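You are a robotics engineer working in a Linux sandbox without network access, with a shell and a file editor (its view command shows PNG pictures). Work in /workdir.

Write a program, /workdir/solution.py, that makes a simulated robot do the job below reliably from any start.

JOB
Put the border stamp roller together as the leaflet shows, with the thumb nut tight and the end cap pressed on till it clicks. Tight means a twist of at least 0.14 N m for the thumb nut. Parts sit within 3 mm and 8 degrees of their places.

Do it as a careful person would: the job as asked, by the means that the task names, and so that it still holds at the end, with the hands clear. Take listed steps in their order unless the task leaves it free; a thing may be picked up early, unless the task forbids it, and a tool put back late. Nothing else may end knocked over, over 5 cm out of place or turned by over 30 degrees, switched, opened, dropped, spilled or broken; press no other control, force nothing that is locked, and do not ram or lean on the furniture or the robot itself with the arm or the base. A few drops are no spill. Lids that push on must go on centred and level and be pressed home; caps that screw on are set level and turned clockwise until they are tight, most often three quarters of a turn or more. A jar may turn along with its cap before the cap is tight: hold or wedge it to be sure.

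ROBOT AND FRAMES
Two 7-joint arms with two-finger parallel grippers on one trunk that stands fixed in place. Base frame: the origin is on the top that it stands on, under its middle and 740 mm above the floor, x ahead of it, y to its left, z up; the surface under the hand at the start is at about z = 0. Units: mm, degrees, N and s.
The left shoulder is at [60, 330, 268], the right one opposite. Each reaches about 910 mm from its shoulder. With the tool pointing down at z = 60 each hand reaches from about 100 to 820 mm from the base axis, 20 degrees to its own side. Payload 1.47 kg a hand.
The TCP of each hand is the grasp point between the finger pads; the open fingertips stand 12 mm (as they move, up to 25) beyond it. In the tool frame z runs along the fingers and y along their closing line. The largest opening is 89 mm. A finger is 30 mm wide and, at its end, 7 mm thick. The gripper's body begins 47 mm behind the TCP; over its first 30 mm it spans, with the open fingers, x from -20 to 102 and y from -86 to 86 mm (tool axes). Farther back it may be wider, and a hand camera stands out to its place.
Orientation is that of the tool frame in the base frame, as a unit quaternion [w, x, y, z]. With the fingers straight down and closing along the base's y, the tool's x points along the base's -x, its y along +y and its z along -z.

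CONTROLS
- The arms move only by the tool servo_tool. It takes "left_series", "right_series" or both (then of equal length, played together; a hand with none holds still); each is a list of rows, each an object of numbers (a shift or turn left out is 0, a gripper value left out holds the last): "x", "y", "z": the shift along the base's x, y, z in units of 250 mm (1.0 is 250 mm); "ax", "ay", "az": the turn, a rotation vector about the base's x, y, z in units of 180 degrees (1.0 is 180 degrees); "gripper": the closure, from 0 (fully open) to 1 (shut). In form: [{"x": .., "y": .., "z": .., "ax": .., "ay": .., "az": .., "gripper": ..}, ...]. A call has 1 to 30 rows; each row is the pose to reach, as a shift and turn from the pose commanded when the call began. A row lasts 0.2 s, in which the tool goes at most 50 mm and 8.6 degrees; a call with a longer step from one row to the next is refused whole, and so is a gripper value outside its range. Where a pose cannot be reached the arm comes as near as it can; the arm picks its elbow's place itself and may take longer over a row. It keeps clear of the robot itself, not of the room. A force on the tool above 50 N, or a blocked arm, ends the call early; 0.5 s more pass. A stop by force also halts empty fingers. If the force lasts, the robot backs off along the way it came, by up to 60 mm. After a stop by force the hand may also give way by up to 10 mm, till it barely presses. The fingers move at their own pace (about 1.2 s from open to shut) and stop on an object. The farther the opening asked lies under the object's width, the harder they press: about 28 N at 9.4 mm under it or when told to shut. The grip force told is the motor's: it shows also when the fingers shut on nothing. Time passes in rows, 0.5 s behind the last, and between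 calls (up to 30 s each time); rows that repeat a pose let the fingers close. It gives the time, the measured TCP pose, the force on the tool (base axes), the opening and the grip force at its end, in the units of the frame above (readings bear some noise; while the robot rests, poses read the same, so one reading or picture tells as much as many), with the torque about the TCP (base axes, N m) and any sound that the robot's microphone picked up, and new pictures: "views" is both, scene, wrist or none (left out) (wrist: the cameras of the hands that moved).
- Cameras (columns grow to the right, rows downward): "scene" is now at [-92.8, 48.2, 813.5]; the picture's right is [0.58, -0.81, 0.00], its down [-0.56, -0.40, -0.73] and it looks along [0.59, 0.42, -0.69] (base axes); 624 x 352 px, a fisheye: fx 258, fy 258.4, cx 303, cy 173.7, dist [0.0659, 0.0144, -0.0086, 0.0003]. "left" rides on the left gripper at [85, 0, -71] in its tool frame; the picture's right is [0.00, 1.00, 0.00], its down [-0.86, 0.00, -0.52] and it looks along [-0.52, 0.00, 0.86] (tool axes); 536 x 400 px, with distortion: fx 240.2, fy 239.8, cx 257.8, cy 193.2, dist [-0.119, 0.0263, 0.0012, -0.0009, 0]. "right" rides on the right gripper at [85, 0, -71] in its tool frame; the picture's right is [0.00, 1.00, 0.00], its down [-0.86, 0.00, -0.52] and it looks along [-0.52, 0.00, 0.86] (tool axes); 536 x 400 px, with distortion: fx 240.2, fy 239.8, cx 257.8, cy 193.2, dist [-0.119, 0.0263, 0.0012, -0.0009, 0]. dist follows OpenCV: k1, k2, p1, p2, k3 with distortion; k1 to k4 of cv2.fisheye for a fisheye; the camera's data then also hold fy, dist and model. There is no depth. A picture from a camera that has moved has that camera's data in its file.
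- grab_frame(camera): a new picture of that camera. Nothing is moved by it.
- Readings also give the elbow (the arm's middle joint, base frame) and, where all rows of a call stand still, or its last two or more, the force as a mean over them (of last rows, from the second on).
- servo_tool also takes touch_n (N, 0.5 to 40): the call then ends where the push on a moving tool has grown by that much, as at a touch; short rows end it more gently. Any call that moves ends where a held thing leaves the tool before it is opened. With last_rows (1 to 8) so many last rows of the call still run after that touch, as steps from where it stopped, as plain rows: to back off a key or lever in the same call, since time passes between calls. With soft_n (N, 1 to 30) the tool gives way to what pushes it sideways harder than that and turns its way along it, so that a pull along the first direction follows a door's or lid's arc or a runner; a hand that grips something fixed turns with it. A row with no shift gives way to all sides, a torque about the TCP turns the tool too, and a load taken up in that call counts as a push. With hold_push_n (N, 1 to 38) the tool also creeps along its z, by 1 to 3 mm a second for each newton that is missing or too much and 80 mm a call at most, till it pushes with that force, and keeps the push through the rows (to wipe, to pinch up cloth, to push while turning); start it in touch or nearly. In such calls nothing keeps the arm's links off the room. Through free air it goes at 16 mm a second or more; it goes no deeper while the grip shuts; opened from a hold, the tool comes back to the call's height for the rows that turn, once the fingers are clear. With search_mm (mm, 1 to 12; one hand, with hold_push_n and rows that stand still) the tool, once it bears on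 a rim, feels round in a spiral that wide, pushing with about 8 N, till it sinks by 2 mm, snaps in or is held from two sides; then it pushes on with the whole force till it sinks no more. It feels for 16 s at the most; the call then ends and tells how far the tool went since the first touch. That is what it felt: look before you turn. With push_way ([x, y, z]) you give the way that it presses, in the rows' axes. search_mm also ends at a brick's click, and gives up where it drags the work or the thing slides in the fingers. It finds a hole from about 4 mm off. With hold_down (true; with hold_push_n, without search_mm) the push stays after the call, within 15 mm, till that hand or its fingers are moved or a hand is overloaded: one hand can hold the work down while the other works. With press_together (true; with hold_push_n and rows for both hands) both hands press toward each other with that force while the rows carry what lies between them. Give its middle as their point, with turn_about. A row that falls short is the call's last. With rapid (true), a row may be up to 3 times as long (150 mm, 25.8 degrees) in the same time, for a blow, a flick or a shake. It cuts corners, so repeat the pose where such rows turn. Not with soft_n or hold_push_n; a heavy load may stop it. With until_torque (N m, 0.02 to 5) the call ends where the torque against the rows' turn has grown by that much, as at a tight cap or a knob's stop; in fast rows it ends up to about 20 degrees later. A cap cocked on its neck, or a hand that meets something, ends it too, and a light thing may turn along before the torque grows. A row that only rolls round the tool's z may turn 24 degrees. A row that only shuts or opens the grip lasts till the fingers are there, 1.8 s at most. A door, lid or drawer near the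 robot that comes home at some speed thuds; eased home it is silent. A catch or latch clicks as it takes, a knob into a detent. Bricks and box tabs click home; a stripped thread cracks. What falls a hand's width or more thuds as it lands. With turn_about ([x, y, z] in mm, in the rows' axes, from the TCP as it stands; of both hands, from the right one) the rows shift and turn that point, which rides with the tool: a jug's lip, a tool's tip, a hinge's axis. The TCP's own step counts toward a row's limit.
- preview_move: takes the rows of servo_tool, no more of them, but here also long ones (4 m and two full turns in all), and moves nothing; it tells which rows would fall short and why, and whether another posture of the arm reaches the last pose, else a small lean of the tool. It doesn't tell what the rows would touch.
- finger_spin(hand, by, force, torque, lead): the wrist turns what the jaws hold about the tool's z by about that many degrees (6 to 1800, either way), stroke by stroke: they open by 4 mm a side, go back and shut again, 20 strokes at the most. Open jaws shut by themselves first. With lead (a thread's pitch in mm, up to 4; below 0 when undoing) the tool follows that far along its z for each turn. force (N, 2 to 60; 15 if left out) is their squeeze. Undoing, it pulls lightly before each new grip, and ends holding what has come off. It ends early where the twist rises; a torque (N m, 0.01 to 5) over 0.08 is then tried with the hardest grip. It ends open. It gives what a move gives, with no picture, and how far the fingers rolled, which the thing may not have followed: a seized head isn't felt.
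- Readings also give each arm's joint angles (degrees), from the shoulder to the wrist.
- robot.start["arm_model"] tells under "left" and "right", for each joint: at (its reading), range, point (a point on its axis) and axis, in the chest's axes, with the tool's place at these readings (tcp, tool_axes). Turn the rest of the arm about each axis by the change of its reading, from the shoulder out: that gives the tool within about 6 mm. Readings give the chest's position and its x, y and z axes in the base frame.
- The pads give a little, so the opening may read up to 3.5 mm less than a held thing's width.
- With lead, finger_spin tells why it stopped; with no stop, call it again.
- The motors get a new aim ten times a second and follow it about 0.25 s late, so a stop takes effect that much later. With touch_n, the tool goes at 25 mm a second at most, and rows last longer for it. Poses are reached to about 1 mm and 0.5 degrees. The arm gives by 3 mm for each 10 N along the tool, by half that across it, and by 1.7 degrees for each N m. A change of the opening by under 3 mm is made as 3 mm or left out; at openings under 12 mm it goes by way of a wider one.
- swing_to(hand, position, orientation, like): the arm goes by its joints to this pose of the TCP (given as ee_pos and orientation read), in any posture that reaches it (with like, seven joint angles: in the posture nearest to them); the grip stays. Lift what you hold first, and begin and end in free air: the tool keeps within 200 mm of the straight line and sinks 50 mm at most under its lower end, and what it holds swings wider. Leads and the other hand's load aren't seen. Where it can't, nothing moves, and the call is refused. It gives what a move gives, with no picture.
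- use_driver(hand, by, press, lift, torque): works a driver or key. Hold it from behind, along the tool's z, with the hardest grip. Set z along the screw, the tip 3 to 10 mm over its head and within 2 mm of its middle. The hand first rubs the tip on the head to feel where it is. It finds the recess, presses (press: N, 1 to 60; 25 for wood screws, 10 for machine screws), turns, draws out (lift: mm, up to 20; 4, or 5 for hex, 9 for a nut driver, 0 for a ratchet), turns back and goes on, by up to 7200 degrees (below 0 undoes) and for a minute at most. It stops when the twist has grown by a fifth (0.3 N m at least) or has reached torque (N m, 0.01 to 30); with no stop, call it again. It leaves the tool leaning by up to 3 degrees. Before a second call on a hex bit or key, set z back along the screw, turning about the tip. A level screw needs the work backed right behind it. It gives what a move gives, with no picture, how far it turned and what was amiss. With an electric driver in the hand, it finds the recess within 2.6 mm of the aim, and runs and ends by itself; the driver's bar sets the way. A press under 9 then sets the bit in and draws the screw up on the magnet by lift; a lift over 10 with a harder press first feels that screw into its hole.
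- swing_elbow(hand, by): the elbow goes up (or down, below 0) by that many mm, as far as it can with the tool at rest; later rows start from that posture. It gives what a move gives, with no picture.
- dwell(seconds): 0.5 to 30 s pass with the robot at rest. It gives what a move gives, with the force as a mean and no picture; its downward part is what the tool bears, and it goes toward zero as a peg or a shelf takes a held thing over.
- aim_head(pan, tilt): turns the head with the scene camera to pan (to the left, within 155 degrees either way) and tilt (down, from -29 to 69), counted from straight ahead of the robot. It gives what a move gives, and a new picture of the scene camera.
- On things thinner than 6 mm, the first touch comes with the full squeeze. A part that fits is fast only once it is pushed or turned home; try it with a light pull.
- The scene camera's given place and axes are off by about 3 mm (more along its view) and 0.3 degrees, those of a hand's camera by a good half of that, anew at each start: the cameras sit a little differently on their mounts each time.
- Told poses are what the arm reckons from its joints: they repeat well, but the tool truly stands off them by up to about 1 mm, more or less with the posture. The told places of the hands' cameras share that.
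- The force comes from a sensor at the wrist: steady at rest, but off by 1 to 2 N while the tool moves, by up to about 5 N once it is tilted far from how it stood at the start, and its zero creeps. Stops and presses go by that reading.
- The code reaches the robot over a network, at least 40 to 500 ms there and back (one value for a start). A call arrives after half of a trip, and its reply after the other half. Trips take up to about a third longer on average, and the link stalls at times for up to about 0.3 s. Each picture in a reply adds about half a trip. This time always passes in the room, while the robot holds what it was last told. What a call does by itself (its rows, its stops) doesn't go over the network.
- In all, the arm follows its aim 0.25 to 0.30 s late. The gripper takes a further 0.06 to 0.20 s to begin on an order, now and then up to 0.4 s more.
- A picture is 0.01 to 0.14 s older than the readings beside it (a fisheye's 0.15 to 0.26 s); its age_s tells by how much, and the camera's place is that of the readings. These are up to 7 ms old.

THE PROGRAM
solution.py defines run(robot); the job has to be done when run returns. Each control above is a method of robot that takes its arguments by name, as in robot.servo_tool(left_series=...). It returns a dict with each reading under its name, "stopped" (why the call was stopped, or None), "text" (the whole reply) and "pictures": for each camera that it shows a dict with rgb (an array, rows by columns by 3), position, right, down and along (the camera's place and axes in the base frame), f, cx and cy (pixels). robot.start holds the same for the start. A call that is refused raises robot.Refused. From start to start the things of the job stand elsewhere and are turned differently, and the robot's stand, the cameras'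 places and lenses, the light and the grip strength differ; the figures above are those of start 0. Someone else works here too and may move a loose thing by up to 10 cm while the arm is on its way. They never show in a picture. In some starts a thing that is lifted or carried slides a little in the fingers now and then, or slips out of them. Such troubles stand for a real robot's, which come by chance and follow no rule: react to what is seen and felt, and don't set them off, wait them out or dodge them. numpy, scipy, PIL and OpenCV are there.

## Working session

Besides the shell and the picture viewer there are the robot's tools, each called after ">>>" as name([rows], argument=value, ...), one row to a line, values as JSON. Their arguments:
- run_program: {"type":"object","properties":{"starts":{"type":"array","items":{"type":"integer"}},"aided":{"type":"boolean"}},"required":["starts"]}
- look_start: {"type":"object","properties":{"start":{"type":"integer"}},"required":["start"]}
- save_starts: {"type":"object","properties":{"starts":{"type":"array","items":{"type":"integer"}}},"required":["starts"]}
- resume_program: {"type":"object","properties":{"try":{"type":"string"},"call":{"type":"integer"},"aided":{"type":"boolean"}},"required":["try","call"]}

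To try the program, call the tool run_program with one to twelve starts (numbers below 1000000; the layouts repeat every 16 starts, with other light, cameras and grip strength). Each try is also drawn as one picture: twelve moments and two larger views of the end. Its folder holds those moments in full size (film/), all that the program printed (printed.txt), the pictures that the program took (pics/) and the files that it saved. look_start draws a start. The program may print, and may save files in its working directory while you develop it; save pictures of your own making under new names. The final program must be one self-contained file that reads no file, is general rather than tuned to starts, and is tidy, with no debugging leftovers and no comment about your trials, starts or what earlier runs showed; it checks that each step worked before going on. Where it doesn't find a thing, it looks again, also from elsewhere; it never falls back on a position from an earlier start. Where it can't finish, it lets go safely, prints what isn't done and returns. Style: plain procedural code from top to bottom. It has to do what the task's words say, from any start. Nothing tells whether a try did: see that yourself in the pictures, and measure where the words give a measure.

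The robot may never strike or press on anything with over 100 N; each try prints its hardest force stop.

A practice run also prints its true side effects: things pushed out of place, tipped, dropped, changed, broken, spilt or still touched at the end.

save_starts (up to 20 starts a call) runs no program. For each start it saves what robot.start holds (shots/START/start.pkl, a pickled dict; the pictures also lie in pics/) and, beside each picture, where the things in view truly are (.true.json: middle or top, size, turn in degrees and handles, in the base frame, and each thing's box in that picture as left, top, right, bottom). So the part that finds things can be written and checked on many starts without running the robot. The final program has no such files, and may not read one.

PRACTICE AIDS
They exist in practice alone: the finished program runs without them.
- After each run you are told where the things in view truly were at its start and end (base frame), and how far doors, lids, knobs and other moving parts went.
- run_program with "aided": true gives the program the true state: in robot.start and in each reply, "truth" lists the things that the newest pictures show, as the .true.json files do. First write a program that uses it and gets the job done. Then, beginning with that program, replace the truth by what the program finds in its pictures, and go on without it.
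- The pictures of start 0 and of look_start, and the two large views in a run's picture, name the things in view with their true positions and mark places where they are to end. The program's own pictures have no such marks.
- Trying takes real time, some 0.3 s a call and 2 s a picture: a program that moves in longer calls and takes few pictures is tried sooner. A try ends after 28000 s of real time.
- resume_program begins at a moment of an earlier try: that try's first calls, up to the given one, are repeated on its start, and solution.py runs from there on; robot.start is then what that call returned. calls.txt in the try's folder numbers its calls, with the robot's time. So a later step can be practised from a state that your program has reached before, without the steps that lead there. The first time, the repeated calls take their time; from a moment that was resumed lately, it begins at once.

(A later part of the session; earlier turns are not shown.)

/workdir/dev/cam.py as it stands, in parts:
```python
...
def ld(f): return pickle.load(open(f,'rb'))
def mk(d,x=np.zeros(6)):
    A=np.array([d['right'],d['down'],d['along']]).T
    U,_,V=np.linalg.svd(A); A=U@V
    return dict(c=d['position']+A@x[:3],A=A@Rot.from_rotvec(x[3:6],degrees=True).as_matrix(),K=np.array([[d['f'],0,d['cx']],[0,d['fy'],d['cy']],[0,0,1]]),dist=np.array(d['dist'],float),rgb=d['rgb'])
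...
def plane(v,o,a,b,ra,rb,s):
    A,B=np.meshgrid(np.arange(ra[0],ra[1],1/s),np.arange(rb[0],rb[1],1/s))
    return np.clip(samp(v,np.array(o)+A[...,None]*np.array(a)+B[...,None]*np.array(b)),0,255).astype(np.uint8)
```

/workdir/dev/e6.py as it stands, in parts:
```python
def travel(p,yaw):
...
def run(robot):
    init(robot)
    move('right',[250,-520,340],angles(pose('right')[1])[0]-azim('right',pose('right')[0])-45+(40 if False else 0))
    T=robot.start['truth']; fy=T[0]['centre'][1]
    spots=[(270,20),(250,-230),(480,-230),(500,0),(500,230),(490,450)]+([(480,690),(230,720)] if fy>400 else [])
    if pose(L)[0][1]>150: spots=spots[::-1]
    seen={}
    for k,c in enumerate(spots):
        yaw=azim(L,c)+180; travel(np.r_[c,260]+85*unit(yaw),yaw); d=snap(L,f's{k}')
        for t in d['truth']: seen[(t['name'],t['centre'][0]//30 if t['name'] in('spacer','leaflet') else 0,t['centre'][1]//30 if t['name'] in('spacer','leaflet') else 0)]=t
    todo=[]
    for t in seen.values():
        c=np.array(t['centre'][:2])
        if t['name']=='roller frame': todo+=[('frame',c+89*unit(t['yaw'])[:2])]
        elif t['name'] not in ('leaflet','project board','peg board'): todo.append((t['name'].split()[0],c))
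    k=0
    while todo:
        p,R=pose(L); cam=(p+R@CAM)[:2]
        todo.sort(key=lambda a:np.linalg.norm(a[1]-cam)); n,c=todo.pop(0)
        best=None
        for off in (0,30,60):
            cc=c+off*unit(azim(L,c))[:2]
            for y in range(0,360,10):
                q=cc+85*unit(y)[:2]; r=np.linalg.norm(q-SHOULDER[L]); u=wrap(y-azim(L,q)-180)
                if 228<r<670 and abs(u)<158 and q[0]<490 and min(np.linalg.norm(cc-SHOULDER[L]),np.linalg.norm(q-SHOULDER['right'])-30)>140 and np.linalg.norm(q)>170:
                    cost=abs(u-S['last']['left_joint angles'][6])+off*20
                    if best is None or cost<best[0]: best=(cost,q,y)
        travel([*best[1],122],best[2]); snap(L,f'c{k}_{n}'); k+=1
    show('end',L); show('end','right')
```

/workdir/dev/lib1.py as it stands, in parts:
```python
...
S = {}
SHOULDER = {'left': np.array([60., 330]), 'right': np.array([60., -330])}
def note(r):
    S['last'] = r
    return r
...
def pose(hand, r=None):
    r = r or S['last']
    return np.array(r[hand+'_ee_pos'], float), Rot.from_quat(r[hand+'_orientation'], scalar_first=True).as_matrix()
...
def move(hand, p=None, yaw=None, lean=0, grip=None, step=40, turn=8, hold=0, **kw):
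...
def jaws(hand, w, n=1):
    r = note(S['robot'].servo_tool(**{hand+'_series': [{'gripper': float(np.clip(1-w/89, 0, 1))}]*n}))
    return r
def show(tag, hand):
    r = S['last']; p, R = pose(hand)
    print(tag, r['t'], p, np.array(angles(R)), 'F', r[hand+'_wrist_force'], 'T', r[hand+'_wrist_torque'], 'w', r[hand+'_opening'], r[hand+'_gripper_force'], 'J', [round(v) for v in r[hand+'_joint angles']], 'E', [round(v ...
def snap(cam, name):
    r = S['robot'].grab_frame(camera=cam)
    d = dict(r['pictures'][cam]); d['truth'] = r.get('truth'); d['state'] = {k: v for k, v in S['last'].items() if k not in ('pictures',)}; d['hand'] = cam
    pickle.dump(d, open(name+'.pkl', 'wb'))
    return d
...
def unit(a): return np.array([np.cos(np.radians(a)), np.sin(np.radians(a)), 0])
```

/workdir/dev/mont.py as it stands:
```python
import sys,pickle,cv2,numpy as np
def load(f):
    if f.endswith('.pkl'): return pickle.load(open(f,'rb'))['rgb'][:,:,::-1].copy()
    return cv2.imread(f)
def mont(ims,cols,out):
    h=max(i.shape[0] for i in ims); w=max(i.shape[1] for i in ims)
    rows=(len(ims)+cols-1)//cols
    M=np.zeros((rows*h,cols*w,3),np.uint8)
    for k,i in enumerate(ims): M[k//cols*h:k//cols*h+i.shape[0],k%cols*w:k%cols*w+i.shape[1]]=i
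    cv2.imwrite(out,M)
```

```bash
cd /workdir; ls -ld --time-style=full-iso runs/*/ | tail -8 | cut -c30-; cat runs/009*/printed.txt runs/01*/printed.txt | cut -c1-200
```

```text
 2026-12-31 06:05:02.821147068 +0000 runs/009_start0/
 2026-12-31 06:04:59.313146920 +0000 runs/009_start1/
 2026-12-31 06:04:34.573145876 +0000 runs/009_start10/
 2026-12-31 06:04:39.097146067 +0000 runs/009_start15/
 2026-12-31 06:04:52.925146650 +0000 runs/009_start3/
 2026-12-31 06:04:53.165146660 +0000 runs/009_start5/
 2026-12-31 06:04:23.665145416 +0000 runs/009_start6/
 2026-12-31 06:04:37.201145987 +0000 runs/009_start7/
end 46.3 [155.9 538.1 122.7] [109.79   0.23] F [0.0, 0.4, 0.0] T [-0.06, -0.01, 0.01] w 88.8 0.0 J [-41, -48, -28, 171, -24, 57, -117] E [-97, 224, 497]
end 46.3 [ 249.9 -520.2  339.8] [-84.73   0.15] F [-0.4, -0.1, 0.1] T [0.02, -0.05, 0.0] w 88.8 0.1 J [-6, -47, -24, 133, -17, 92, -119] E [-122, -331, 504]
end 42.5 [165.4  88.1 122.6] [79.86 -0.15] F [0.0, -0.1, 0.2] T [0.02, 0.0, 0.0] w 88.7 0.0 J [41, -37, 28, 165, 22, 51, -50] E [-63, 403, 529]
end 42.5 [ 250.8 -519.6  339.9] [-61.02   0.2 ] F [0.0, 0.1, -0.4] T [-0.02, -0.02, 0.0] w 88.7 0.1 J [33, -67, -38, 130, -36, 108, -116] E [-135, -494, 423]
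end 40.1 [255.6 464.4 121.9] [110.2    0.03] F [-0.2, -0.4, -0.2] T [0.07, -0.02, 0.0] w 88.8 0.2 J [-3, -48, -35, 168, -31, 58, -81] E [-130, 351, 496]
end 40.1 [ 251.2 -519.5  339.8] [-68.81   0.13] F [0.0, -0.1, 0.0] T [0.02, 0.0, 0.0] w 88.8 0.0 J [30, -65, -38, 130, -35, 106, -110] E [-137, -482, 431]
end 44.9 [395.5 412.9 122.2] [120.25   0.33] F [-0.3, 0.3, 0.4] T [-0.05, -0.05, -0.01] w 88.8 0.1 J [7, -16, -21, 151, -8, 43, -67] E [31, 352, 563]
end 44.9 [ 250.1 -520.1  339.8] [-72.02   0.  ] F [0.1, 0.1, -0.2] T [-0.01, 0.01, 0.0] w 88.8 0.0 J [12, -54, -33, 131, -26, 97, -120] E [-141, -403, 475]
end 37.1 [292.6 -82.5 122. ] [60.  -0.2] F [-0.3, 0.2, 0.1] T [-0.02, -0.04, 0.0] w 88.8 0.0 J [38, 10, 23, 125, -5, 46, -56] E [123, 255, 549]
end 37.1 [ 249.8 -519.9  340.1] [-84.73  -0.01] F [-0.1, 0.5, 0.0] T [-0.07, 0.0, -0.01] w 88.8 0.1 J [-3, -48, -26, 132, -19, 92, -117] E [-127, -344, 499]
end 38.5 [361.9 733.5 122.1] [140.01   0.11] F [-0.2, -0.1, 0.2] T [0.02, -0.03, 0.0] w 88.9 0.0 J [-19, 17, -36, 118, 13, 49, -103] E [169, 400, 536]
end 38.5 [ 249.7 -519.9  339.6] [-85.87   0.08] F [-0.1, 0.0, 0.1] T [0.01, -0.01, 0.0] w 88.9 0.0 J [-1, -48, -26, 132, -20, 93, -115] E [-129, -349, 497]
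end 34.8 [267.2 225.1 121.4] [59.75 -0.61] F [0.0, -0.4, -0.1] T [0.05, 0.01, 0.0] w 88.9 0.0 J [20, -43, 7, 171, 7, 52, -99] E [-94, 380, 518]
end 34.8 [ 249.4 -519.8  339.7] [-59.33   0.16] F [0.0, 0.1, 0.3] T [-0.01, 0.0, 0.0] w 88.9 0.0 J [32, -67, -38, 130, -36, 108, -118] E [-136, -493, 422]
end 43.5 [434.3 216.  121.5] [39.73 -0.07] F [-0.3, -0.4, 0.1] T [0.06, -0.04, 0.01] w 88.8 0.0 J [64, -8, -47, 142, -8, 44, -117] E [92, 352, 563]
end 43.5 [ 250.1 -520.2  339.5] [-78.55   0.09] F [0.2, 0.1, 0.0] T [-0.01, 0.03, 0.0] w 88.8 0.1 J [20, -58, -35, 131, -30, 100, -108] E [-144, -434, 458]cat: 'runs/01*/printed.txt': No such file or directory
```

```bash
cd /workdir/dev; cat > v1.py <<'EOF'
from cam import *
from mont import mont
import sys,re
rows=[]
for run in sorted(glob.glob('../runs/009_*')):
    fs=sorted(glob.glob(run+'/c*_*.pkl'),key=lambda f:f.split('_')[-1]); ims=[]
    for f in fs:
        d=ld(f); v=mk(d); n=f.split('_')[-1][:-4]
        t=min([t for t in d['truth'] if n in t['name']],key=lambda t:np.linalg.norm(np.array(t['centre'][:2])-v['c'][:2]))
        c=np.array(t['centre']); c[2]=t['foot_top_z'][1]
        if n=='frame': c=c+69*np.array([np.cos(np.radians(t['yaw'])),np.sin(np.radians(t['yaw'])),0]); c[2]=4
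        w=45 if n=='frame' else 36 if 'wheel' in t['name'] else 24
        ims.append(plane(v,c,[0,-1,0],[-1,0,0],(-w,w),(-w,w),72/w)[:144,:144,::-1])
    rows+=ims+[np.zeros_like(ims[0])]*(9-len(ims))
mont(rows,9,'../pics/a.png')
EOF
python3 v1.py
```

```text
(no output)
```

View /workdir/pics/a.png

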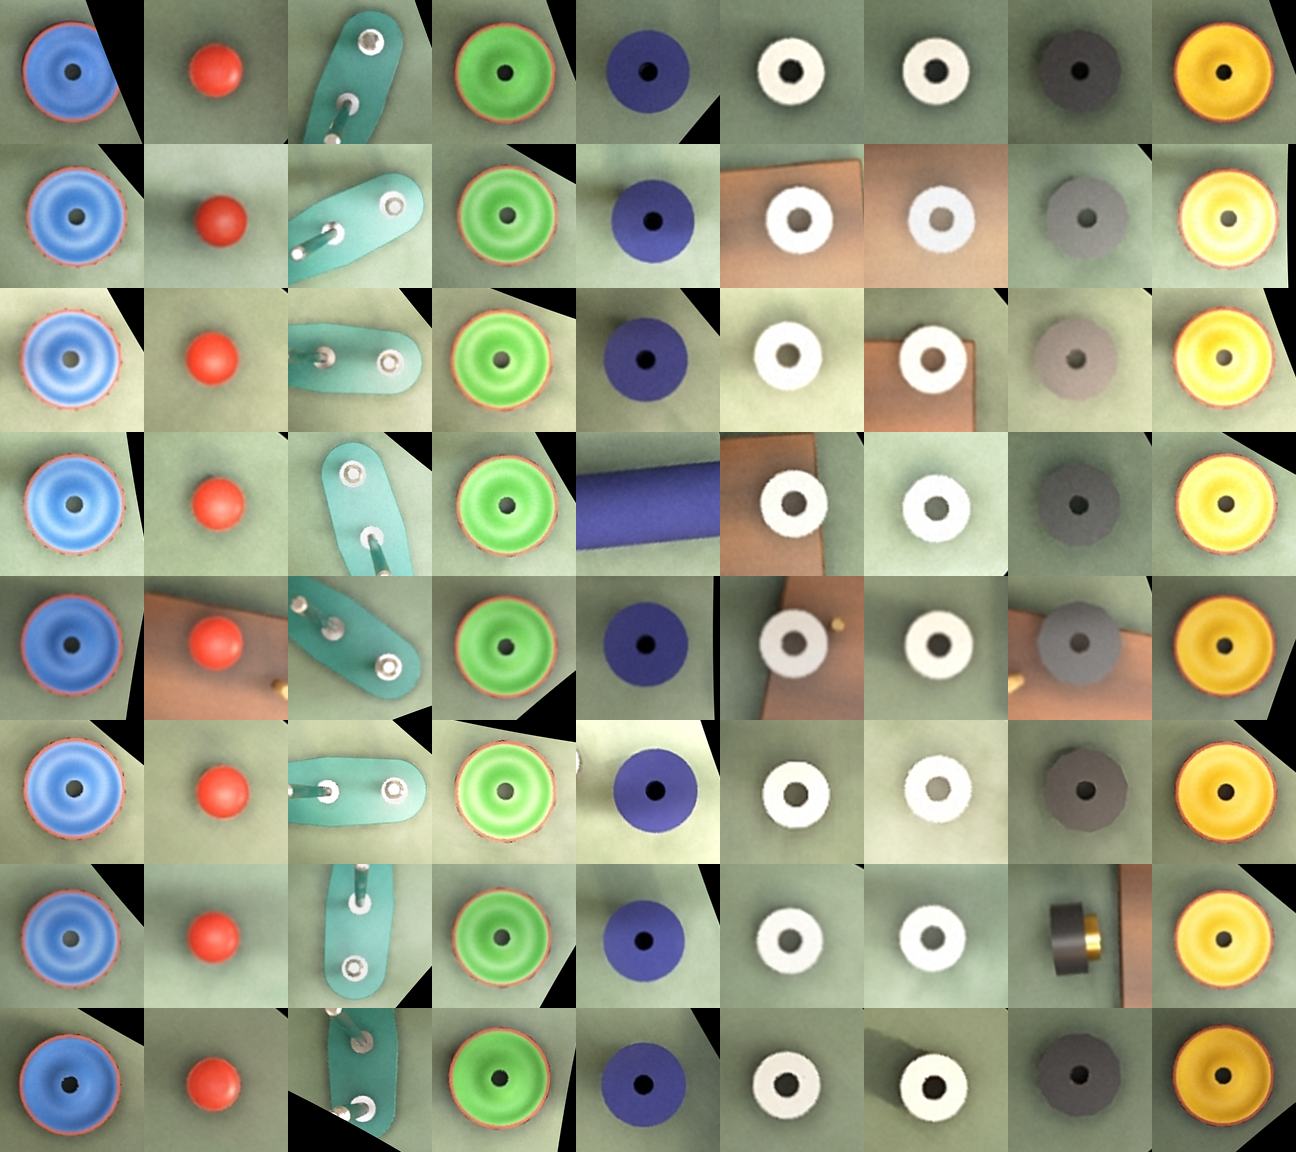

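```bash
cd /workdir; cp dev/e6.py dev/e7.py; python3 - <<'EOF'
s=open('/workdir/dev/e7.py').read()
s=s.replace("    show('end',L); show('end','right')\n","""    for w in (68,34): jaws(L,w); snap(L,f'w{w}')
    jaws(L,0); snap(L,'w0')
    out=[]
    for rad in [(250,450),(300,550),(370,640)][int(T[0]['centre'][0])%3]:
        best=None
        for a in range(-90,70,3):
            q=SHOULDER[L]+rad*unit(a)[:2]
            if not(130<q[0]<450 and q[1]<fy+250 and np.linalg.norm(q-SHOULDER['right'])>200 and np.linalg.norm(q)>180): continue
            cl=min(np.linalg.norm(q-t['centre'][:2])-np.hypot(*t['size'][:2])/2 for t in seen.values() if t['name']!='leaflet')
            if best is None or cl>best[0]: best=(cl,q,a)
        if best is None or best[0]<25 or best[1][1]<[t for t in seen.values() if 'proj' in t['name']][0]['centre'][1]: continue
        _,q,a=best; yaw=a+90
        travel([*q,125],yaw); move(L,[*q,31],yaw); move(L,[*q,18],yaw,step=1.5,touch_n=2.5); p0=pose(L)[0]; e=unit(a); t=unit(a+90)
        print('rad',rad,'touch z',p0[2],S['last']['left_joint angles'])
        tot=np.zeros(3)
        for d in [(0,0,-3),(0,0,-3),(-1.5,0,0),(0,0,-3),(-1.5,0,0),(0,1,0)]:
            v=(d[0]*e+d[1]*t+[0,0,d[2]])/250; tot+=d
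            r=note(robot.servo_tool(left_series=[dict(x=v[0]*f,y=v[1]*f,z=v[2]*f) for f in (.5,1,1,1)]))
            B=np.array([e,t,[0,0,1]]); print(tot,B@(pose(L)[0]-p0),B@r['left_wrist_force'],(B@pose(L)[1][:,2])[:2]*57.3)
        move(L,[*q,125],yaw)
    if 150<fy<190:
        travel([330,-150,250],0); jaws(L,40); move('right',[330,-330,290],90,55); snap('right','side_x'); jaws(L,89); snap('right','side_x89'); jaws(L,40)
        travel([330,-150,250],-90); snap('right','side_y'); jaws(L,89); snap('right','side_y89')
    print(' '*1500)
""")
open('/workdir/dev/e7.py','w').write(s)
EOF
cat dev/lib1.py dev/lib2.py dev/e7.py > solution.py
```

```text
(no output)
```

>>> run_program(starts=[18,4,8,9,11,12,13,14], aided=true)

```text
start 18: the program ran to its end; ended at 69 s after 48 calls; force stops 0; side effects: none; picture: runs/010_start18/film.png
truly, at the start (base frame, mm): roller frame middle [302.0, 214.0, 40.0], turned -86.0 degrees; green stamp wheel middle [208.0, 121.0, 7.0], turned -100.0 degrees; spacer middle [485.0, -154.0, 5.0], turned -28.0 degrees; yellow stamp wheel middle [456.0, 220.0, 7.0], turned 168.0 degrees; spacer middle [392.0, 198.0, 5.0], turned 127.0 degrees; blue stamp wheel middle [422.0, 111.0, 7.0], turned -147.0 degrees; ink roller middle [396.0, 29.0, 31.0], turned -7.0 degrees; thumb nut middle [392.0, 253.0, 9.0], turned 20.0 degrees; leaflet middle [623.0, 66.0, 133.0], turned -92.0 degrees; peg board middle [347.0, -50.0, 18.0], turned -90.0 degrees
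truly, at the end (base frame, mm): roller frame middle [302.0, 214.0, 40.0], turned -86.0 degrees; green stamp wheel middle [208.0, 121.0, 7.0], turned -100.0 degrees; spacer middle [485.0, -154.0, 5.0], turned -28.0 degrees; yellow stamp wheel middle [456.0, 220.0, 7.0], turned 168.0 degrees; spacer middle [392.0, 198.0, 5.0], turned 127.0 degrees; blue stamp wheel middle [422.0, 111.0, 7.0], turned -147.0 degrees; ink roller middle [396.0, 29.0, 31.0], turned -7.0 degrees; thumb nut middle [392.0, 253.0, 9.0], turned 20.0 degrees; end cap middle [205.0, -85.0, 9.0], turned -139.0 degrees; project board middle [337.0, -350.0, 6.0], turned -90.0 degrees
   ! ["stopped in row 6 (left hand): the force on the tool changed by as much as was asked; the commanded pose now lies on the row's line, as far along as the tool got"]
rad 370 touch z 24.6 [91.0, -16.6, -116.7, 148.0, -32.1, 28.3, -66.7]
[ 0.  0. -3.] [ 0.   0.  -0.1] [-5.16  0.8  12.  ] [-0.19 -0.13]
[ 0.  0. -6.] [ 0.   0.  -0.1] [-8.06  1.6  22.7 ] [-0.19 -0.13]
[-1.5  0.  -6. ] [-0.04 -0.09 -0.1 ] [-6.15  1.83 21.5 ] [0. 0.]
[-1.5  0.  -9. ] [-0.04 -0.09 -0.1 ] [-10.13   0.68  32.9 ] [-0.09 -0.06]
[-3.  0. -9.] [-0.04 -0.09 -0.1 ] [-8.16  0.78 31.3 ] [ 0.06 -0.09]
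[-3.  1. -9.] [-0.04 -0.09 -0.1 ] [-7.52 -1.18 30.9 ] [ 0.06 -0.09]

start 4: the program ran to its end; ended at 103 s after 71 calls; force stops 0; side effects: none; picture: runs/010_start4/film.png
truly, at the start (base frame, mm): roller frame middle [244.0, 180.0, 40.0], turned -30.0 degrees; green stamp wheel middle [366.0, 54.0, 7.0], turned -74.0 degrees; spacer middle [437.0, 55.0, 5.0], turned 173.0 degrees; yellow stamp wheel middle [474.0, -1.0, 7.0], turned -1.0 degrees; spacer middle [210.0, -72.0, 5.0], turned 14.0 degrees; blue stamp wheel middle [396.0, -256.0, 7.0], turned -176.0 degrees; ink roller middle [412.0, -14.0, 31.0], turned 99.0 degrees; thumb nut middle [277.0, -48.0, 9.0], turned -109.0 degrees; end cap middle [428.0, -110.0, 19.0], turned 12.0 degrees; peg board middle [347.0, -150.0, 18.0], turned -90.0 degrees; leaflet middle [631.0, 30.0, 133.0], turned -90.0 degrees
truly, at the end (base frame, mm): roller frame middle [244.0, 180.0, 40.0], turned -30.0 degrees; green stamp wheel middle [366.0, 54.0, 7.0], turned -74.0 degrees; spacer middle [437.0, 55.0, 5.0], turned 173.0 degrees; yellow stamp wheel middle [474.0, -1.0, 7.0], turned -1.0 degrees; spacer middle [210.0, -72.0, 5.0], turned 14.0 degrees; blue stamp wheel middle [396.0, -256.0, 7.0], turned -176.0 degrees; ink roller middle [411.0, -13.0, 31.0], turned 99.0 degrees; thumb nut middle [277.0, -48.0, 9.0], turned -109.0 degrees; end cap middle [428.0, -110.0, 19.0], turned 12.0 degrees; peg board middle [347.0, -150.0, 18.0], turned -90.0 degrees; project board middle [337.0, -450.0, 6.0], turned -90.0 degrees; leaflet middle [631.0, 30.0, 133.0], turned -90.0 degrees; leaflet middle [631.0, -570.0, 133.0], turned -90.0 degrees
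 0.38  9.4 ] [-0.07  0.09]
[ 0.  0. -6.] [ 0.13  0.06 -0.1 ] [-8.01  0.6  19.6 ] [-0.07  0.09]
[-1.5  0.  -6. ] [ 0.   0.  -0.1] [-4.18  0.41 17.1 ] [0.19 0.14]
[-1.5  0.  -9. ] [ 0.   0.  -0.1] [-8.35 -0.13 27.  ] [0.09 0.07]
[-3.  0. -9.] [ 0.   0.  -0.1] [-6.83  0.01 25.8 ] [0.19 0.14]
[-3.  1. -9.] [ 0.   0.  -0.1] [-6.59 -2.8  25.8 ] [ 0.32 -0.05]
   ! ["stopped in row 5 (left hand): the force on the tool changed by as much as was asked; the commanded pose now lies on the row's line, as far along as the tool got"]
rad 550 touch z 26.6 [43.5, 31.4, 1.6, 109.7, -1.4, 38.8, -89.2]
[ 0.  0. -3.] [ 0.99  0.14 -0.1 ] [ 0.07 -0.21  4.2 ] [0.04 0.11]
[ 0.  0. -6.] [ 2.4  -0.14 -0.1 ] [0.42 0.   8.4 ] [-0.17  0.19]
[-1.5  0.  -6. ] [ 0.42 -0.   -0.3 ] [ 0.35 -0.35  7.2 ] [-0.17  0.19]
[-1.5  0.  -9. ] [ 2.12  0.   -0.6 ] [ 0.64 -0.64 10.9 ] [-0.17  0.19]
[-3.  0. -9.] [ 0.14  0.28 -0.4 ] [ 0.57 -0.42 11.5 ] [-0.17  0.19]
[-3.  1. -9.] [-0.    0.57 -0.4 ] [ 0.28 -0.71 11.4 ] [-0.17  0.19]

start 8: the program ran to its end; ended at 104 s after 71 calls; force stops 0; side effects: none; picture: runs/010_start8/film.png
truly, at the start (base frame, mm): roller frame middle [228.0, 183.0, 40.0], turned 4.0 degrees; green stamp wheel middle [452.0, 240.0, 7.0], turned -169.0 degrees; spacer middle [210.0, 104.0, 5.0], turned -82.0 degrees; yellow stamp wheel middle [354.0, 85.0, 7.0], turned 97.0 degrees; spacer middle [391.0, -132.0, 5.0], turned -97.0 degrees; blue stamp wheel middle [446.0, 78.0, 7.0], turned 121.0 degrees; ink roller middle [470.0, -33.0, 31.0], turned 178.0 degrees; thumb nut middle [211.0, -46.0, 9.0], turned -111.0 degrees; peg board middle [347.0, -50.0, 18.0], turned -90.0 degrees; leaflet middle [606.0, 99.0, 133.0], turned -93.0 degrees; project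 board middle [337.0, -350.0, 6.0], turned -90.0 degrees; leaflet middle [631.0, -470.0, 133.0], turned -90.0 degrees
truly, at the end (base frame, mm): roller frame middle [228.0, 183.0, 40.0], turned 4.0 degrees; green stamp wheel middle [452.0, 240.0, 7.0], turned -169.0 degrees; spacer middle [210.0, 104.0, 5.0], turned -82.0 degrees; yellow stamp wheel middle [354.0, 85.0, 7.0], turned 97.0 degrees; spacer middle [391.0, -132.0, 5.0], turned -97.0 degrees; blue stamp wheel middle [446.0, 78.0, 7.0], turned 121.0 degrees; ink roller middle [470.0, -33.0, 31.0], turned 178.0 degrees; thumb nut middle [211.0, -46.0, 9.0], turned -111.0 degrees; end cap middle [195.0, 13.0, 9.0], turned 94.0 degrees; peg board middle [347.0, -50.0, 18.0], turned -90.0 degrees; project board middle [337.0, -350.0, 6.0], turned -90.0 degrees; leaflet middle [631.0, -470.0, 133.0], turned -90.0 degrees; leaflet middle [606.0, 99.0, 133.0], turned -93.0 degrees
.1 ] [-0.16  0.03]
[ 0.  0. -6.] [ 0.17  0.14 -0.1 ] [-5.78 -0.93 18.8 ] [-0.16  0.03]
[-1.5  0.  -6. ] [ 0.08  0.18 -0.1 ] [-3.99 -1.84 17.7 ] [0.1  0.06]
[-1.5  0.  -9. ] [ 0.08  0.18 -0.2 ] [-8.05 -2.11 27.7 ] [0. 0.]
[-3.  0. -9.] [ 0.08  0.18 -0.2 ] [-5.83  0.19 26.4 ] [ 0.16 -0.03]
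[-3.  1. -9.] [-0.01  0.22 -0.2 ] [-4.29 -4.22 25.2 ] [0.25 0.03]
   ! ["stopped in row 7 (left hand): the force on the tool changed by as much as was asked; the commanded pose now lies on the row's line, as far along as the tool got"]
rad 450 touch z 24.5 [66.2, 17.8, 11.2, 133.2, -6.8, 29.4, -85.3]
[ 0.  0. -3.] [ 0.22  0.06 -0.1 ] [-3.16  0.06  7.1 ] [ 0.11 -0.01]
[ 0.  0. -6.] [ 0.22  0.06 -0.1 ] [-6.98  0.36 14.9 ] [ 0.11 -0.01]
[-1.5  0.  -6. ] [ 0.1  -0.02 -0.1 ] [-5.08  0.16 13.4 ] [ 0.23 -0.02]
[-1.5  0.  -9. ] [ 0.1  -0.02 -0.1 ] [-6.92  0.14 19.4 ] [ 0.34 -0.04]
[-3.  0. -9.] [ 0.   0.  -0.1] [-5.06 -0.25 18.2 ] [ 0.46 -0.05]
[-3.  1. -9.] [ 0.   0.  -0.1] [-5.08 -1.78 18.5 ] [ 0.46 -0.05]

start 9: the program ran to its end; ended at 87 s after 57 calls; force stops 0; side effects: none; picture: runs/010_start9/film.png
truly, at the start (base frame, mm): roller frame middle [282.0, 213.0, 40.0], turned -154.0 degrees; green stamp wheel middle [180.0, -110.0, 7.0], turned 42.0 degrees; spacer middle [398.0, -65.0, 15.0], turned 135.0 degrees; yellow stamp wheel middle [400.0, 63.0, 7.0], turned 15.0 degrees; spacer middle [484.0, -159.0, 5.0], turned -142.0 degrees; blue stamp wheel middle [295.0, -7.0, 7.0], turned 3.0 degrees; ink roller middle [187.0, -226.0, 31.0], turned -20.0 degrees; thumb nut middle [374.0, -247.0, 9.0], turned -148.0 degrees; end cap middle [489.0, -99.0, 9.0], turned -52.0 degrees; peg board middle [344.0, -115.0, 18.0], turned -86.0 degrees; leaflet middle [624.0, 19.0, 133.0], turned -88.0 degrees; project board middle [337.0, -450.0, 6.0], turned -90.0 degrees
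truly, at the end (base frame, mm): roller frame middle [282.0, 213.0, 40.0], turned -154.0 degrees; green stamp wheel middle [180.0, -110.0, 7.0], turned 42.0 degrees; yellow stamp wheel middle [400.0, 63.0, 7.0], turned 15.0 degrees; blue stamp wheel middle [295.0, -7.0, 7.0], turned 3.0 degrees; ink roller middle [187.0, -226.0, 31.0], turned -20.0 degrees; thumb nut middle [374.0, -247.0, 9.0], turned -148.0 degrees; leaflet middle [624.0, 19.0, 133.0], turned -88.0 degrees; peg board middle [344.0, -115.0, 18.0], turned -86.0 degrees; project board middle [337.0, -450.0, 6.0], turned -90.0 degrees
3.36  0.78  9.3 ] [ 0.41 -0.03]
[ 0.  0. -6.] [ 0.1   0.17 -0.1 ] [-7.21  0.12 19.  ] [0.26 0.02]
[-1.5  0.  -6. ] [-0.04  0.14 -0.1 ] [-3.93 -2.81 16.8 ] [0.51 0.03]
[-1.5  0.  -9. ] [ 0.1   0.17 -0.2 ] [-7.54 -2.46 26.2 ] [0.51 0.03]
[-3.  0. -9.] [-0.04  0.14 -0.2 ] [-5.38 -0.12 24.9 ] [ 0.67 -0.01]
[-3.  1. -9.] [-0.04  0.14 -0.2 ] [-5.83 -3.91 25.3 ] [ 0.67 -0.01]
   ! ["stopped in row 6 (left hand): the force on the tool changed by as much as was asked; the commanded pose now lies on the row's line, as far along as the tool got"]
rad 450 touch z 24.8 [20.4, 17.8, 9.2, 133.0, -5.5, 29.7, -86.0]
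[ 0.  0. -3.] [0. 0. 0.] [-3.06 -0.5   7.4 ] [-0.16 -0.04]
[ 0.  0. -6.] [0. 0. 0.] [-6.56 -0.44 14.6 ] [-0.16 -0.04]
[-1.5  0.  -6. ] [-0.09 -0.05  0.  ] [-4.04 -0.6  12.8 ] [ 0.26 -0.02]
[-1.5  0.  -9. ] [-0.09 -0.05 -0.1 ] [-7.45 -0.49 19.9 ] [ 0.26 -0.02]
[-3.  0. -9.] [-0.14  0.04 -0.1 ] [-4.98 -0.57 18.3 ] [0.41 0.03]
[-3.  1. -9.] [-0.14  0.04 -0.1 ] [-5.07 -0.62 18.2 ] [0.41 0.03]

start 11: the program ran to its end; ended at 85 s after 58 calls; force stops 0; side effects: none; picture: runs/010_start11/film.png
truly, at the start (base frame, mm): roller frame middle [247.0, 119.0, 40.0], turned -90.0 degrees; green stamp wheel middle [375.0, 142.0, 7.0], turned 8.0 degrees; spacer middle [433.0, -189.0, 5.0], turned -35.0 degrees; yellow stamp wheel middle [158.0, 2.0, 7.0], turned 70.0 degrees; spacer middle [424.0, -30.0, 5.0], turned 135.0 degrees; blue stamp wheel middle [386.0, 53.0, 7.0], turned 149.0 degrees; ink roller middle [373.0, 208.0, 31.0], turned 140.0 degrees; thumb nut middle [371.0, -25.0, 9.0], turned -180.0 degrees; end cap middle [303.0, 118.0, 9.0], turned -11.0 degrees; leaflet middle [581.0, 80.0, 133.0], turned -90.0 degrees; peg board middle [297.0, -100.0, 18.0], turned -90.0 degrees
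truly, at the end (base frame, mm): roller frame middle [247.0, 119.0, 40.0], turned -90.0 degrees; green stamp wheel middle [375.0, 142.0, 7.0], turned 8.0 degrees; spacer middle [433.0, -189.0, 5.0], turned -35.0 degrees; yellow stamp wheel middle [158.0, 2.0, 7.0], turned 70.0 degrees; spacer middle [396.0, -105.0, 5.0], turned -132.0 degrees; blue stamp wheel middle [386.0, 53.0, 7.0], turned 149.0 degrees; ink roller middle [373.0, 208.0, 31.0], turned 140.0 degrees; thumb nut middle [371.0, -25.0, 9.0], turned -180.0 degrees; end cap middle [303.0, 118.0, 9.0], turned -11.0 degrees; peg board middle [297.0, -100.0, 18.0], turned -90.0 degrees; leaflet middle [581.0, 80.0, 133.0], turned -90.0 degrees; project board middle [287.0, -400.0, 6.0], turned -90.0 degrees; leaflet middle [581.0, -520.0, 133.0], turned -90.0 degrees
 10.9 ] [-0.09 -0.08]
[ 0.  0. -6.] [ 0.3  -0.03 -0.1 ] [-9.8  -3.29 22.2 ] [-0.17 -0.15]
[-1.5  0.  -6. ] [ 0.1  -0.01 -0.1 ] [-5.88 -1.39 19.6 ] [ 0.08 -0.09]
[-1.5  0.  -9. ] [ 0.2  -0.02 -0.1 ] [-11.11  -2.35  31.5 ] [-0.08  0.09]
[-3.  0. -9.] [ 0.1  -0.01 -0.1 ] [-9.2  -1.45 30.3 ] [0.09 0.08]
[-3.  1. -9.] [ 0.1  -0.01 -0.1 ] [-8.59 -4.23 29.6 ] [ 0.08 -0.09]
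   ! ["stopped in row 7 (left hand): the force on the tool changed by as much as was asked; the commanded pose now lies on the row's line, as far along as the tool got"]
rad 550 touch z 24.6 [55.2, 32.3, -7.7, 108.8, 6.4, 39.6, -94.1]
[ 0.  0. -3.] [ 0.01 -0.14 -0.1 ] [-3.6  -0.26  6.3 ] [-0.26 -0.03]
[ 0.  0. -6.] [ 0.07 -0.07 -0.1 ] [-7.35 -0.24 12.3 ] [-0.26 -0.03]
[-1.5  0.  -6. ] [-0.07 -0.07 -0.1 ] [-1.92  0.11  9.6 ] [0. 0.]
[-1.5  0.  -9. ] [-0.07 -0.07 -0.1 ] [-5.31 -0.07 15.6 ] [0. 0.]
[-3.  0. -9.] [-0.13 -0.15 -0.1 ] [-3.23 -0.45 14.5 ] [0.15 0.07]
[-3.  1. -9.] [-0.13 -0.15 -0.1 ] [-3.1 -0.3 14.4] [0.15 0.07]

start 12: the program ran to its end; ended at 132 s after 72 calls; force stops 0; side effects: none; picture: runs/010_start12/film.png
truly, at the start (base frame, mm): roller frame middle [234.0, 156.0, 40.0], turned 170.0 degrees; green stamp wheel middle [397.0, 207.0, 7.0], turned 37.0 degrees; spacer middle [275.0, 72.0, 5.0], turned -178.0 degrees; yellow stamp wheel middle [277.0, 307.0, 7.0], turned 111.0 degrees; spacer middle [296.0, -150.0, 5.0], turned 114.0 degrees; blue stamp wheel middle [474.0, -67.0, 7.0], turned -87.0 degrees; ink roller middle [477.0, 206.0, 31.0], turned -110.0 degrees; thumb nut middle [396.0, 108.0, 9.0], turned -124.0 degrees; end cap middle [206.0, -116.0, 9.0], turned 131.0 degrees; peg board middle [347.0, -50.0, 18.0], turned -90.0 degrees; leaflet middle [631.0, 130.0, 133.0], turned -90.0 degrees; project board middle [337.0, -350.0, 6.0], turned -90.0 degrees
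truly, at the end (base frame, mm): roller frame middle [234.0, 156.0, 40.0], turned 170.0 degrees; green stamp wheel middle [397.0, 207.0, 7.0], turned 37.0 degrees; spacer middle [275.0, 72.0, 5.0], turned -178.0 degrees; yellow stamp wheel middle [277.0, 307.0, 7.0], turned 111.0 degrees; spacer middle [296.0, -150.0, 5.0], turned 114.0 degrees; blue stamp wheel middle [474.0, -67.0, 7.0], turned -87.0 degrees; ink roller middle [477.0, 206.0, 31.0], turned -110.0 degrees; thumb nut middle [396.0, 108.0, 9.0], turned -124.0 degrees; end cap middle [206.0, -116.0, 9.0], turned 131.0 degrees; peg board middle [347.0, -50.0, 18.0], turned -90.0 degrees; project board middle [337.0, -350.0, 6.0], turned -90.0 degrees; leaflet middle [631.0, -470.0, 133.0], turned -90.0 degrees; leaflet middle [631.0, 130.0, 133.0], turned -90.0 degrees
-4.61 -0.21 11.3 ] [-0.18 -0.14]
[ 0.  0. -6.] [ 0.1  -0.03  0.  ] [-9.13 -0.45 22.6 ] [-0.34 -0.12]
[-1.5  0.  -6. ] [-0.03 -0.1   0.  ] [-5.37  0.82 19.9 ] [-0.09 -0.07]
[-1.5  0.  -9. ] [0. 0. 0.] [-10.     1.33  31.4 ] [-0.09 -0.07]
[-3.  0. -9.] [0. 0. 0.] [-8.05 -1.05 30.  ] [-0.02 -0.16]
[-3.  1. -9.] [0. 0. 0.] [-8.05 -1.05 30.  ] [-0.02 -0.16]
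   ! ["stopped in row 6 (left hand): the force on the tool changed by as much as was asked; the commanded pose now lies on the row's line, as far along as the tool got"]
rad 450 touch z 25.6 [135.7, 32.0, -56.7, 130.6, 44.9, 39.2, -122.1]
[ 0.  0. -3.] [ 0.1  -0.02 -0.1 ] [-3.5 -1.1  8. ] [ 0.46 -0.05]
[ 0.  0. -6.] [ 0.1  -0.02 -0.2 ] [-7.87 -1.91 16.8 ] [ 0.33 -0.15]
[-1.5  0.  -6. ] [ 0.1  -0.02 -0.2 ] [-5.61 -1.36 15.7 ] [ 0.46 -0.05]
[-1.5  0.  -9. ] [ 0.1  -0.02 -0.2 ] [-9.13 -2.05 23.9 ] [ 0.46 -0.05]
[-3.  0. -9.] [ 0.   0.  -0.2] [-4.26 -2.26 21.4 ] [ 0.67 -0.19]
[-3.  1. -9.] [ 0.   0.  -0.2] [-4.05 -2.21 21.2 ] [ 0.67 -0.19]

start 13: the program ran to its end; ended at 77 s after 61 calls; force stops 0; side effects: none; picture: runs/010_start13/film.png
truly, at the start (base frame, mm): roller frame middle [249.0, 573.0, 40.0], turned -36.0 degrees; green stamp wheel middle [438.0, 405.0, 7.0], turned 120.0 degrees; spacer middle [463.0, 200.0, 5.0], turned -178.0 degrees; yellow stamp wheel middle [415.0, 648.0, 7.0], turned -177.0 degrees; spacer middle [308.0, 394.0, 5.0], turned -171.0 degrees; blue stamp wheel middle [441.0, 565.0, 7.0], turned -96.0 degrees; ink roller middle [211.0, 179.0, 31.0], turned -101.0 degrees; thumb nut middle [263.0, 251.0, 19.0], turned -21.0 degrees; end cap middle [365.0, 453.0, 9.0], turned 124.0 degrees; leaflet middle [631.0, -170.0, 133.0], turned -90.0 degrees; project board middle [337.0, -50.0, 6.0], turned -90.0 degrees; leaflet middle [629.0, 452.0, 133.0], turned -91.0 degrees; peg board middle [347.0, 250.0, 18.0], turned -90.0 degrees
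truly, at the end (base frame, mm): roller frame middle [249.0, 573.0, 40.0], turned -36.0 degrees; green stamp wheel middle [438.0, 405.0, 7.0], turned 120.0 degrees; spacer middle [463.0, 200.0, 5.0], turned -178.0 degrees; yellow stamp wheel middle [415.0, 648.0, 7.0], turned -177.0 degrees; spacer middle [308.0, 394.0, 5.0], turned -171.0 degrees; blue stamp wheel middle [441.0, 565.0, 7.0], turned -96.0 degrees; ink roller middle [211.0, 179.0, 31.0], turned -101.0 degrees; thumb nut middle [263.0, 251.0, 19.0], turned -21.0 degrees
  ] [ 0.11 -0.02]
[ 0.  0. -6.] [ 0.13  0.05 -0.1 ] [-7.44  0.25 19.8 ] [-0.11  0.02]
[-1.5  0.  -6. ] [ 0.04  0.09 -0.1 ] [-5.16  0.22 18.1 ] [ 0.11 -0.02]
[-1.5  0.  -9. ] [ 0.04  0.09 -0.2 ] [-8.62  0.55 27.9 ] [ 0.11 -0.02]
[-3.  0. -9.] [-0.09  0.04 -0.2 ] [-6.34  0.52 26.2 ] [ 0.34 -0.07]
[-3.  1. -9.] [-0.09  0.04 -0.2 ] [-5.18 -2.29 25.4 ] [0.36 0.04]
   ! ["stopped in row 7 (left hand): the force on the tool changed by as much as was asked; the commanded pose now lies on the row's line, as far along as the tool got"]
rad 450 touch z 24.3 [-31.0, 22.1, -36.5, 132.2, 25.0, 32.0, -108.0]
[ 0.  0. -3.] [ 0.09  0.04 -0.1 ] [-3.92 -0.11  7.8 ] [0.11 0.02]
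[ 0.  0. -6.] [ 0.13 -0.06 -0.1 ] [-7.36 -0.36 15.3 ] [0.11 0.02]
[-1.5  0.  -6. ] [ 0.   0.  -0.1] [-2.9  -0.26 13.2 ] [ 0.36 -0.05]
[-1.5  0.  -9. ] [ 0.   0.  -0.1] [-6.6  -0.39 20.5 ] [ 0.36 -0.05]
[-3.  0. -9.] [ 0.   0.  -0.1] [-4.26 -0.35 19.4 ] [ 0.36 -0.05]
[-3.  1. -9.] [ 0.   0.  -0.1] [-4.41 -1.91 19.5 ] [ 0.36 -0.05]

start 14: the program ran to its end; ended at 62 s after 52 calls; force stops 0; side effects: none; picture: runs/010_start14/film.png
truly, at the start (base frame, mm): roller frame middle [254.0, 463.0, 40.0], turned 40.0 degrees; green stamp wheel middle [397.0, 410.0, 7.0], turned -95.0 degrees; spacer middle [418.0, 156.0, 5.0], turned 122.0 degrees; yellow stamp wheel middle [339.0, 690.0, 7.0], turned 35.0 degrees; spacer middle [151.0, 241.0, 5.0], turned 44.0 degrees; blue stamp wheel middle [475.0, 300.0, 7.0], turned 180.0 degrees; ink roller middle [479.0, 228.0, 31.0], turned 80.0 degrees; thumb nut middle [311.0, 159.0, 9.0], turned 81.0 degrees; end cap middle [200.0, 328.0, 9.0], turned -3.0 degrees; project board middle [337.0, -50.0, 6.0], turned -90.0 degrees; peg board middle [347.0, 250.0, 18.0], turned -90.0 degrees; leaflet middle [631.0, -170.0, 133.0], turned -90.0 degrees
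truly, at the end (base frame, mm): roller frame middle [254.0, 463.0, 40.0], turned 40.0 degrees; green stamp wheel middle [397.0, 410.0, 7.0], turned -95.0 degrees; spacer middle [418.0, 156.0, 5.0], turned 122.0 degrees; spacer middle [151.0, 241.0, 5.0], turned 44.0 degrees; blue stamp wheel middle [475.0, 300.0, 7.0], turned 180.0 degrees; ink roller middle [479.0, 228.0, 31.0], turned 80.0 degrees; thumb nut middle [311.0, 159.0, 9.0], turned 81.0 degrees; end cap middle [200.0, 328.0, 9.0], turned -3.0 degrees
   ! ["stopped in row 7 (left hand): the force on the tool changed by as much as was asked; the commanded pose now lies on the row's line, as far along as the tool got"]
rad 370 touch z 24.2 [-36.5, 7.6, -30.8, 149.6, 9.3, 24.1, -96.4]
[ 0.  0. -3.] [ 0.19  0.07 -0.1 ] [-3.47  0.38  9.1 ] [0. 0.]
[ 0.  0. -6.] [ 0.19  0.07 -0.1 ] [-7.61  0.29 18.  ] [-0.11 -0.02]
[-1.5  0.  -6. ] [ 0.19  0.07 -0.1 ] [-5.91 -0.23 16.9 ] [0. 0.]
[-1.5  0.  -9. ] [ 0.19  0.07 -0.1 ] [-9.61 -0.37 25.9 ] [0. 0.]
[-3.  0. -9.] [ 0.09  0.04 -0.1 ] [-5.9   0.31 23.3 ] [ 0.36 -0.05]
[-3.  1. -9.] [ 0.09  0.04 -0.1 ] [-6.45 -1.62 23.7 ] [ 0.36 -0.05]
```

```bash
cd /workdir; cat runs/010*/printed.txt | cut -c1-150 | grep -v '^ *$' | awk '/^rad/{k=$2; c[k]++} c[k]<=1 || /^rad/' | head -64
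```

```text
   ! ["stopped in row 6 (left hand): the force on the tool changed by as much as was asked; the commanded pose now lies on the row's line, as far alon
rad 300 touch z 24.7 [29.3, -5.3, -37.4, 163.4, -8.7, 21.1, -84.1]
[ 0.  0. -3.] [ 0.2  -0.02 -0.1 ] [-4.62 -2.83 10.9 ] [-0.09 -0.08]
[ 0.  0. -6.] [ 0.3  -0.03 -0.1 ] [-9.8  -3.29 22.2 ] [-0.17 -0.15]
[-1.5  0.  -6. ] [ 0.1  -0.01 -0.1 ] [-5.88 -1.39 19.6 ] [ 0.08 -0.09]
[-1.5  0.  -9. ] [ 0.2  -0.02 -0.1 ] [-11.11  -2.35  31.5 ] [-0.08  0.09]
[-3.  0. -9.] [ 0.1  -0.01 -0.1 ] [-9.2  -1.45 30.3 ] [0.09 0.08]
[-3.  1. -9.] [ 0.1  -0.01 -0.1 ] [-8.59 -4.23 29.6 ] [ 0.08 -0.09]
   ! ["stopped in row 7 (left hand): the force on the tool changed by as much as was asked; the commanded pose now lies on the row's line, as far alon
rad 550 touch z 24.6 [55.2, 32.3, -7.7, 108.8, 6.4, 39.6, -94.1]
[ 0.  0. -3.] [ 0.01 -0.14 -0.1 ] [-3.6  -0.26  6.3 ] [-0.26 -0.03]
[ 0.  0. -6.] [ 0.07 -0.07 -0.1 ] [-7.35 -0.24 12.3 ] [-0.26 -0.03]
[-1.5  0.  -6. ] [-0.07 -0.07 -0.1 ] [-1.92  0.11  9.6 ] [0. 0.]
[-1.5  0.  -9. ] [-0.07 -0.07 -0.1 ] [-5.31 -0.07 15.6 ] [0. 0.]
[-3.  0. -9.] [-0.13 -0.15 -0.1 ] [-3.23 -0.45 14.5 ] [0.15 0.07]
[-3.  1. -9.] [-0.13 -0.15 -0.1 ] [-3.1 -0.3 14.4] [0.15 0.07]
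   ! ["stopped in row 7 (left hand): the force on the tool changed by as much as was asked; the commanded pose now lies on the row's line, as far alon
rad 250 touch z 24.4 [122.6, 19.0, -126.3, 171.2, 38.1, 25.4, -115.4]
[ 0.  0. -3.] [0. 0. 0.] [-4.61 -0.21 11.3 ] [-0.18 -0.14]
[ 0.  0. -6.] [ 0.1  -0.03  0.  ] [-9.13 -0.45 22.6 ] [-0.34 -0.12]
[-1.5  0.  -6. ] [-0.03 -0.1   0.  ] [-5.37  0.82 19.9 ] [-0.09 -0.07]
[-1.5  0.  -9. ] [0. 0. 0.] [-10.     1.33  31.4 ] [-0.09 -0.07]
[-3.  0. -9.] [0. 0. 0.] [-8.05 -1.05 30.  ] [-0.02 -0.16]
[-3.  1. -9.] [0. 0. 0.] [-8.05 -1.05 30.  ] [-0.02 -0.16]
   ! ["stopped in row 6 (left hand): the force on the tool changed by as much as was asked; the commanded pose now lies on the row's line, as far alon
rad 450 touch z 25.6 [135.7, 32.0, -56.7, 130.6, 44.9, 39.2, -122.1]
[ 0.  0. -3.] [ 0.1  -0.02 -0.1 ] [-3.5 -1.1  8. ] [ 0.46 -0.05]
[ 0.  0. -6.] [ 0.1  -0.02 -0.2 ] [-7.87 -1.91 16.8 ] [ 0.33 -0.15]
[-1.5  0.  -6. ] [ 0.1  -0.02 -0.2 ] [-5.61 -1.36 15.7 ] [ 0.46 -0.05]
[-1.5  0.  -9. ] [ 0.1  -0.02 -0.2 ] [-9.13 -2.05 23.9 ] [ 0.46 -0.05]
[-3.  0. -9.] [ 0.   0.  -0.2] [-4.26 -2.26 21.4 ] [ 0.67 -0.19]
[-3.  1. -9.] [ 0.   0.  -0.2] [-4.05 -2.21 21.2 ] [ 0.67 -0.19]
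   ! ["stopped in row 7 (left hand): the force on the tool changed by as much as was asked; the commanded pose now lies on the row's line, as far alon
rad 250 touch z 24.4 [57.3, -13.7, 11.2, 173.1, 7.3, 20.2, -94.6]
rad 450 touch z 24.3 [-31.0, 22.1, -36.5, 132.2, 25.0, 32.0, -108.0]
rad 370 touch z 24.2 [-36.5, 7.6, -30.8, 149.6, 9.3, 24.1, -96.4]
[ 0.  0. -3.] [ 0.19  0.07 -0.1 ] [-3.47  0.38  9.1 ] [0. 0.]
[ 0.  0. -6.] [ 0.19  0.07 -0.1 ] [-7.61  0.29 18.  ] [-0.11 -0.02]
[-1.5  0.  -6. ] [ 0.19  0.07 -0.1 ] [-5.91 -0.23 16.9 ] [0. 0.]
[-1.5  0.  -9. ] [ 0.19  0.07 -0.1 ] [-9.61 -0.37 25.9 ] [0. 0.]
[-3.  0. -9.] [ 0.09  0.04 -0.1 ] [-5.9   0.31 23.3 ] [ 0.36 -0.05]
[-3.  1. -9.] [ 0.09  0.04 -0.1 ] [-6.45 -1.62 23.7 ] [ 0.36 -0.05]
   ! ["stopped in row 6 (left hand): the force on the tool changed by as much as was asked; the commanded pose now lies on the row's line, as far alon
rad 370 touch z 24.6 [91.0, -16.6, -116.7, 148.0, -32.1, 28.3, -66.7]
rad 300 touch z 23.9 [8.9, -4.6, -28.1, 163.5, -6.8, 20.7, -84.6]
rad 550 touch z 26.6 [43.5, 31.4, 1.6, 109.7, -1.4, 38.8, -89.2]
rad 250 touch z 24.5 [-1.3, -14.6, -28.6, 172.4, -20.1, 21.7, -76.2]
rad 450 touch z 24.5 [66.2, 17.8, 11.2, 133.2, -6.8, 29.4, -85.3]
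rad 250 touch z 24.7 [-20.0, -14.1, -12.7, 173.5, -9.9, 20.1, -83.3]
rad 450 touch z 24.8 [20.4, 17.8, 9.2, 133.0, -5.5, 29.7, -86.0]
```

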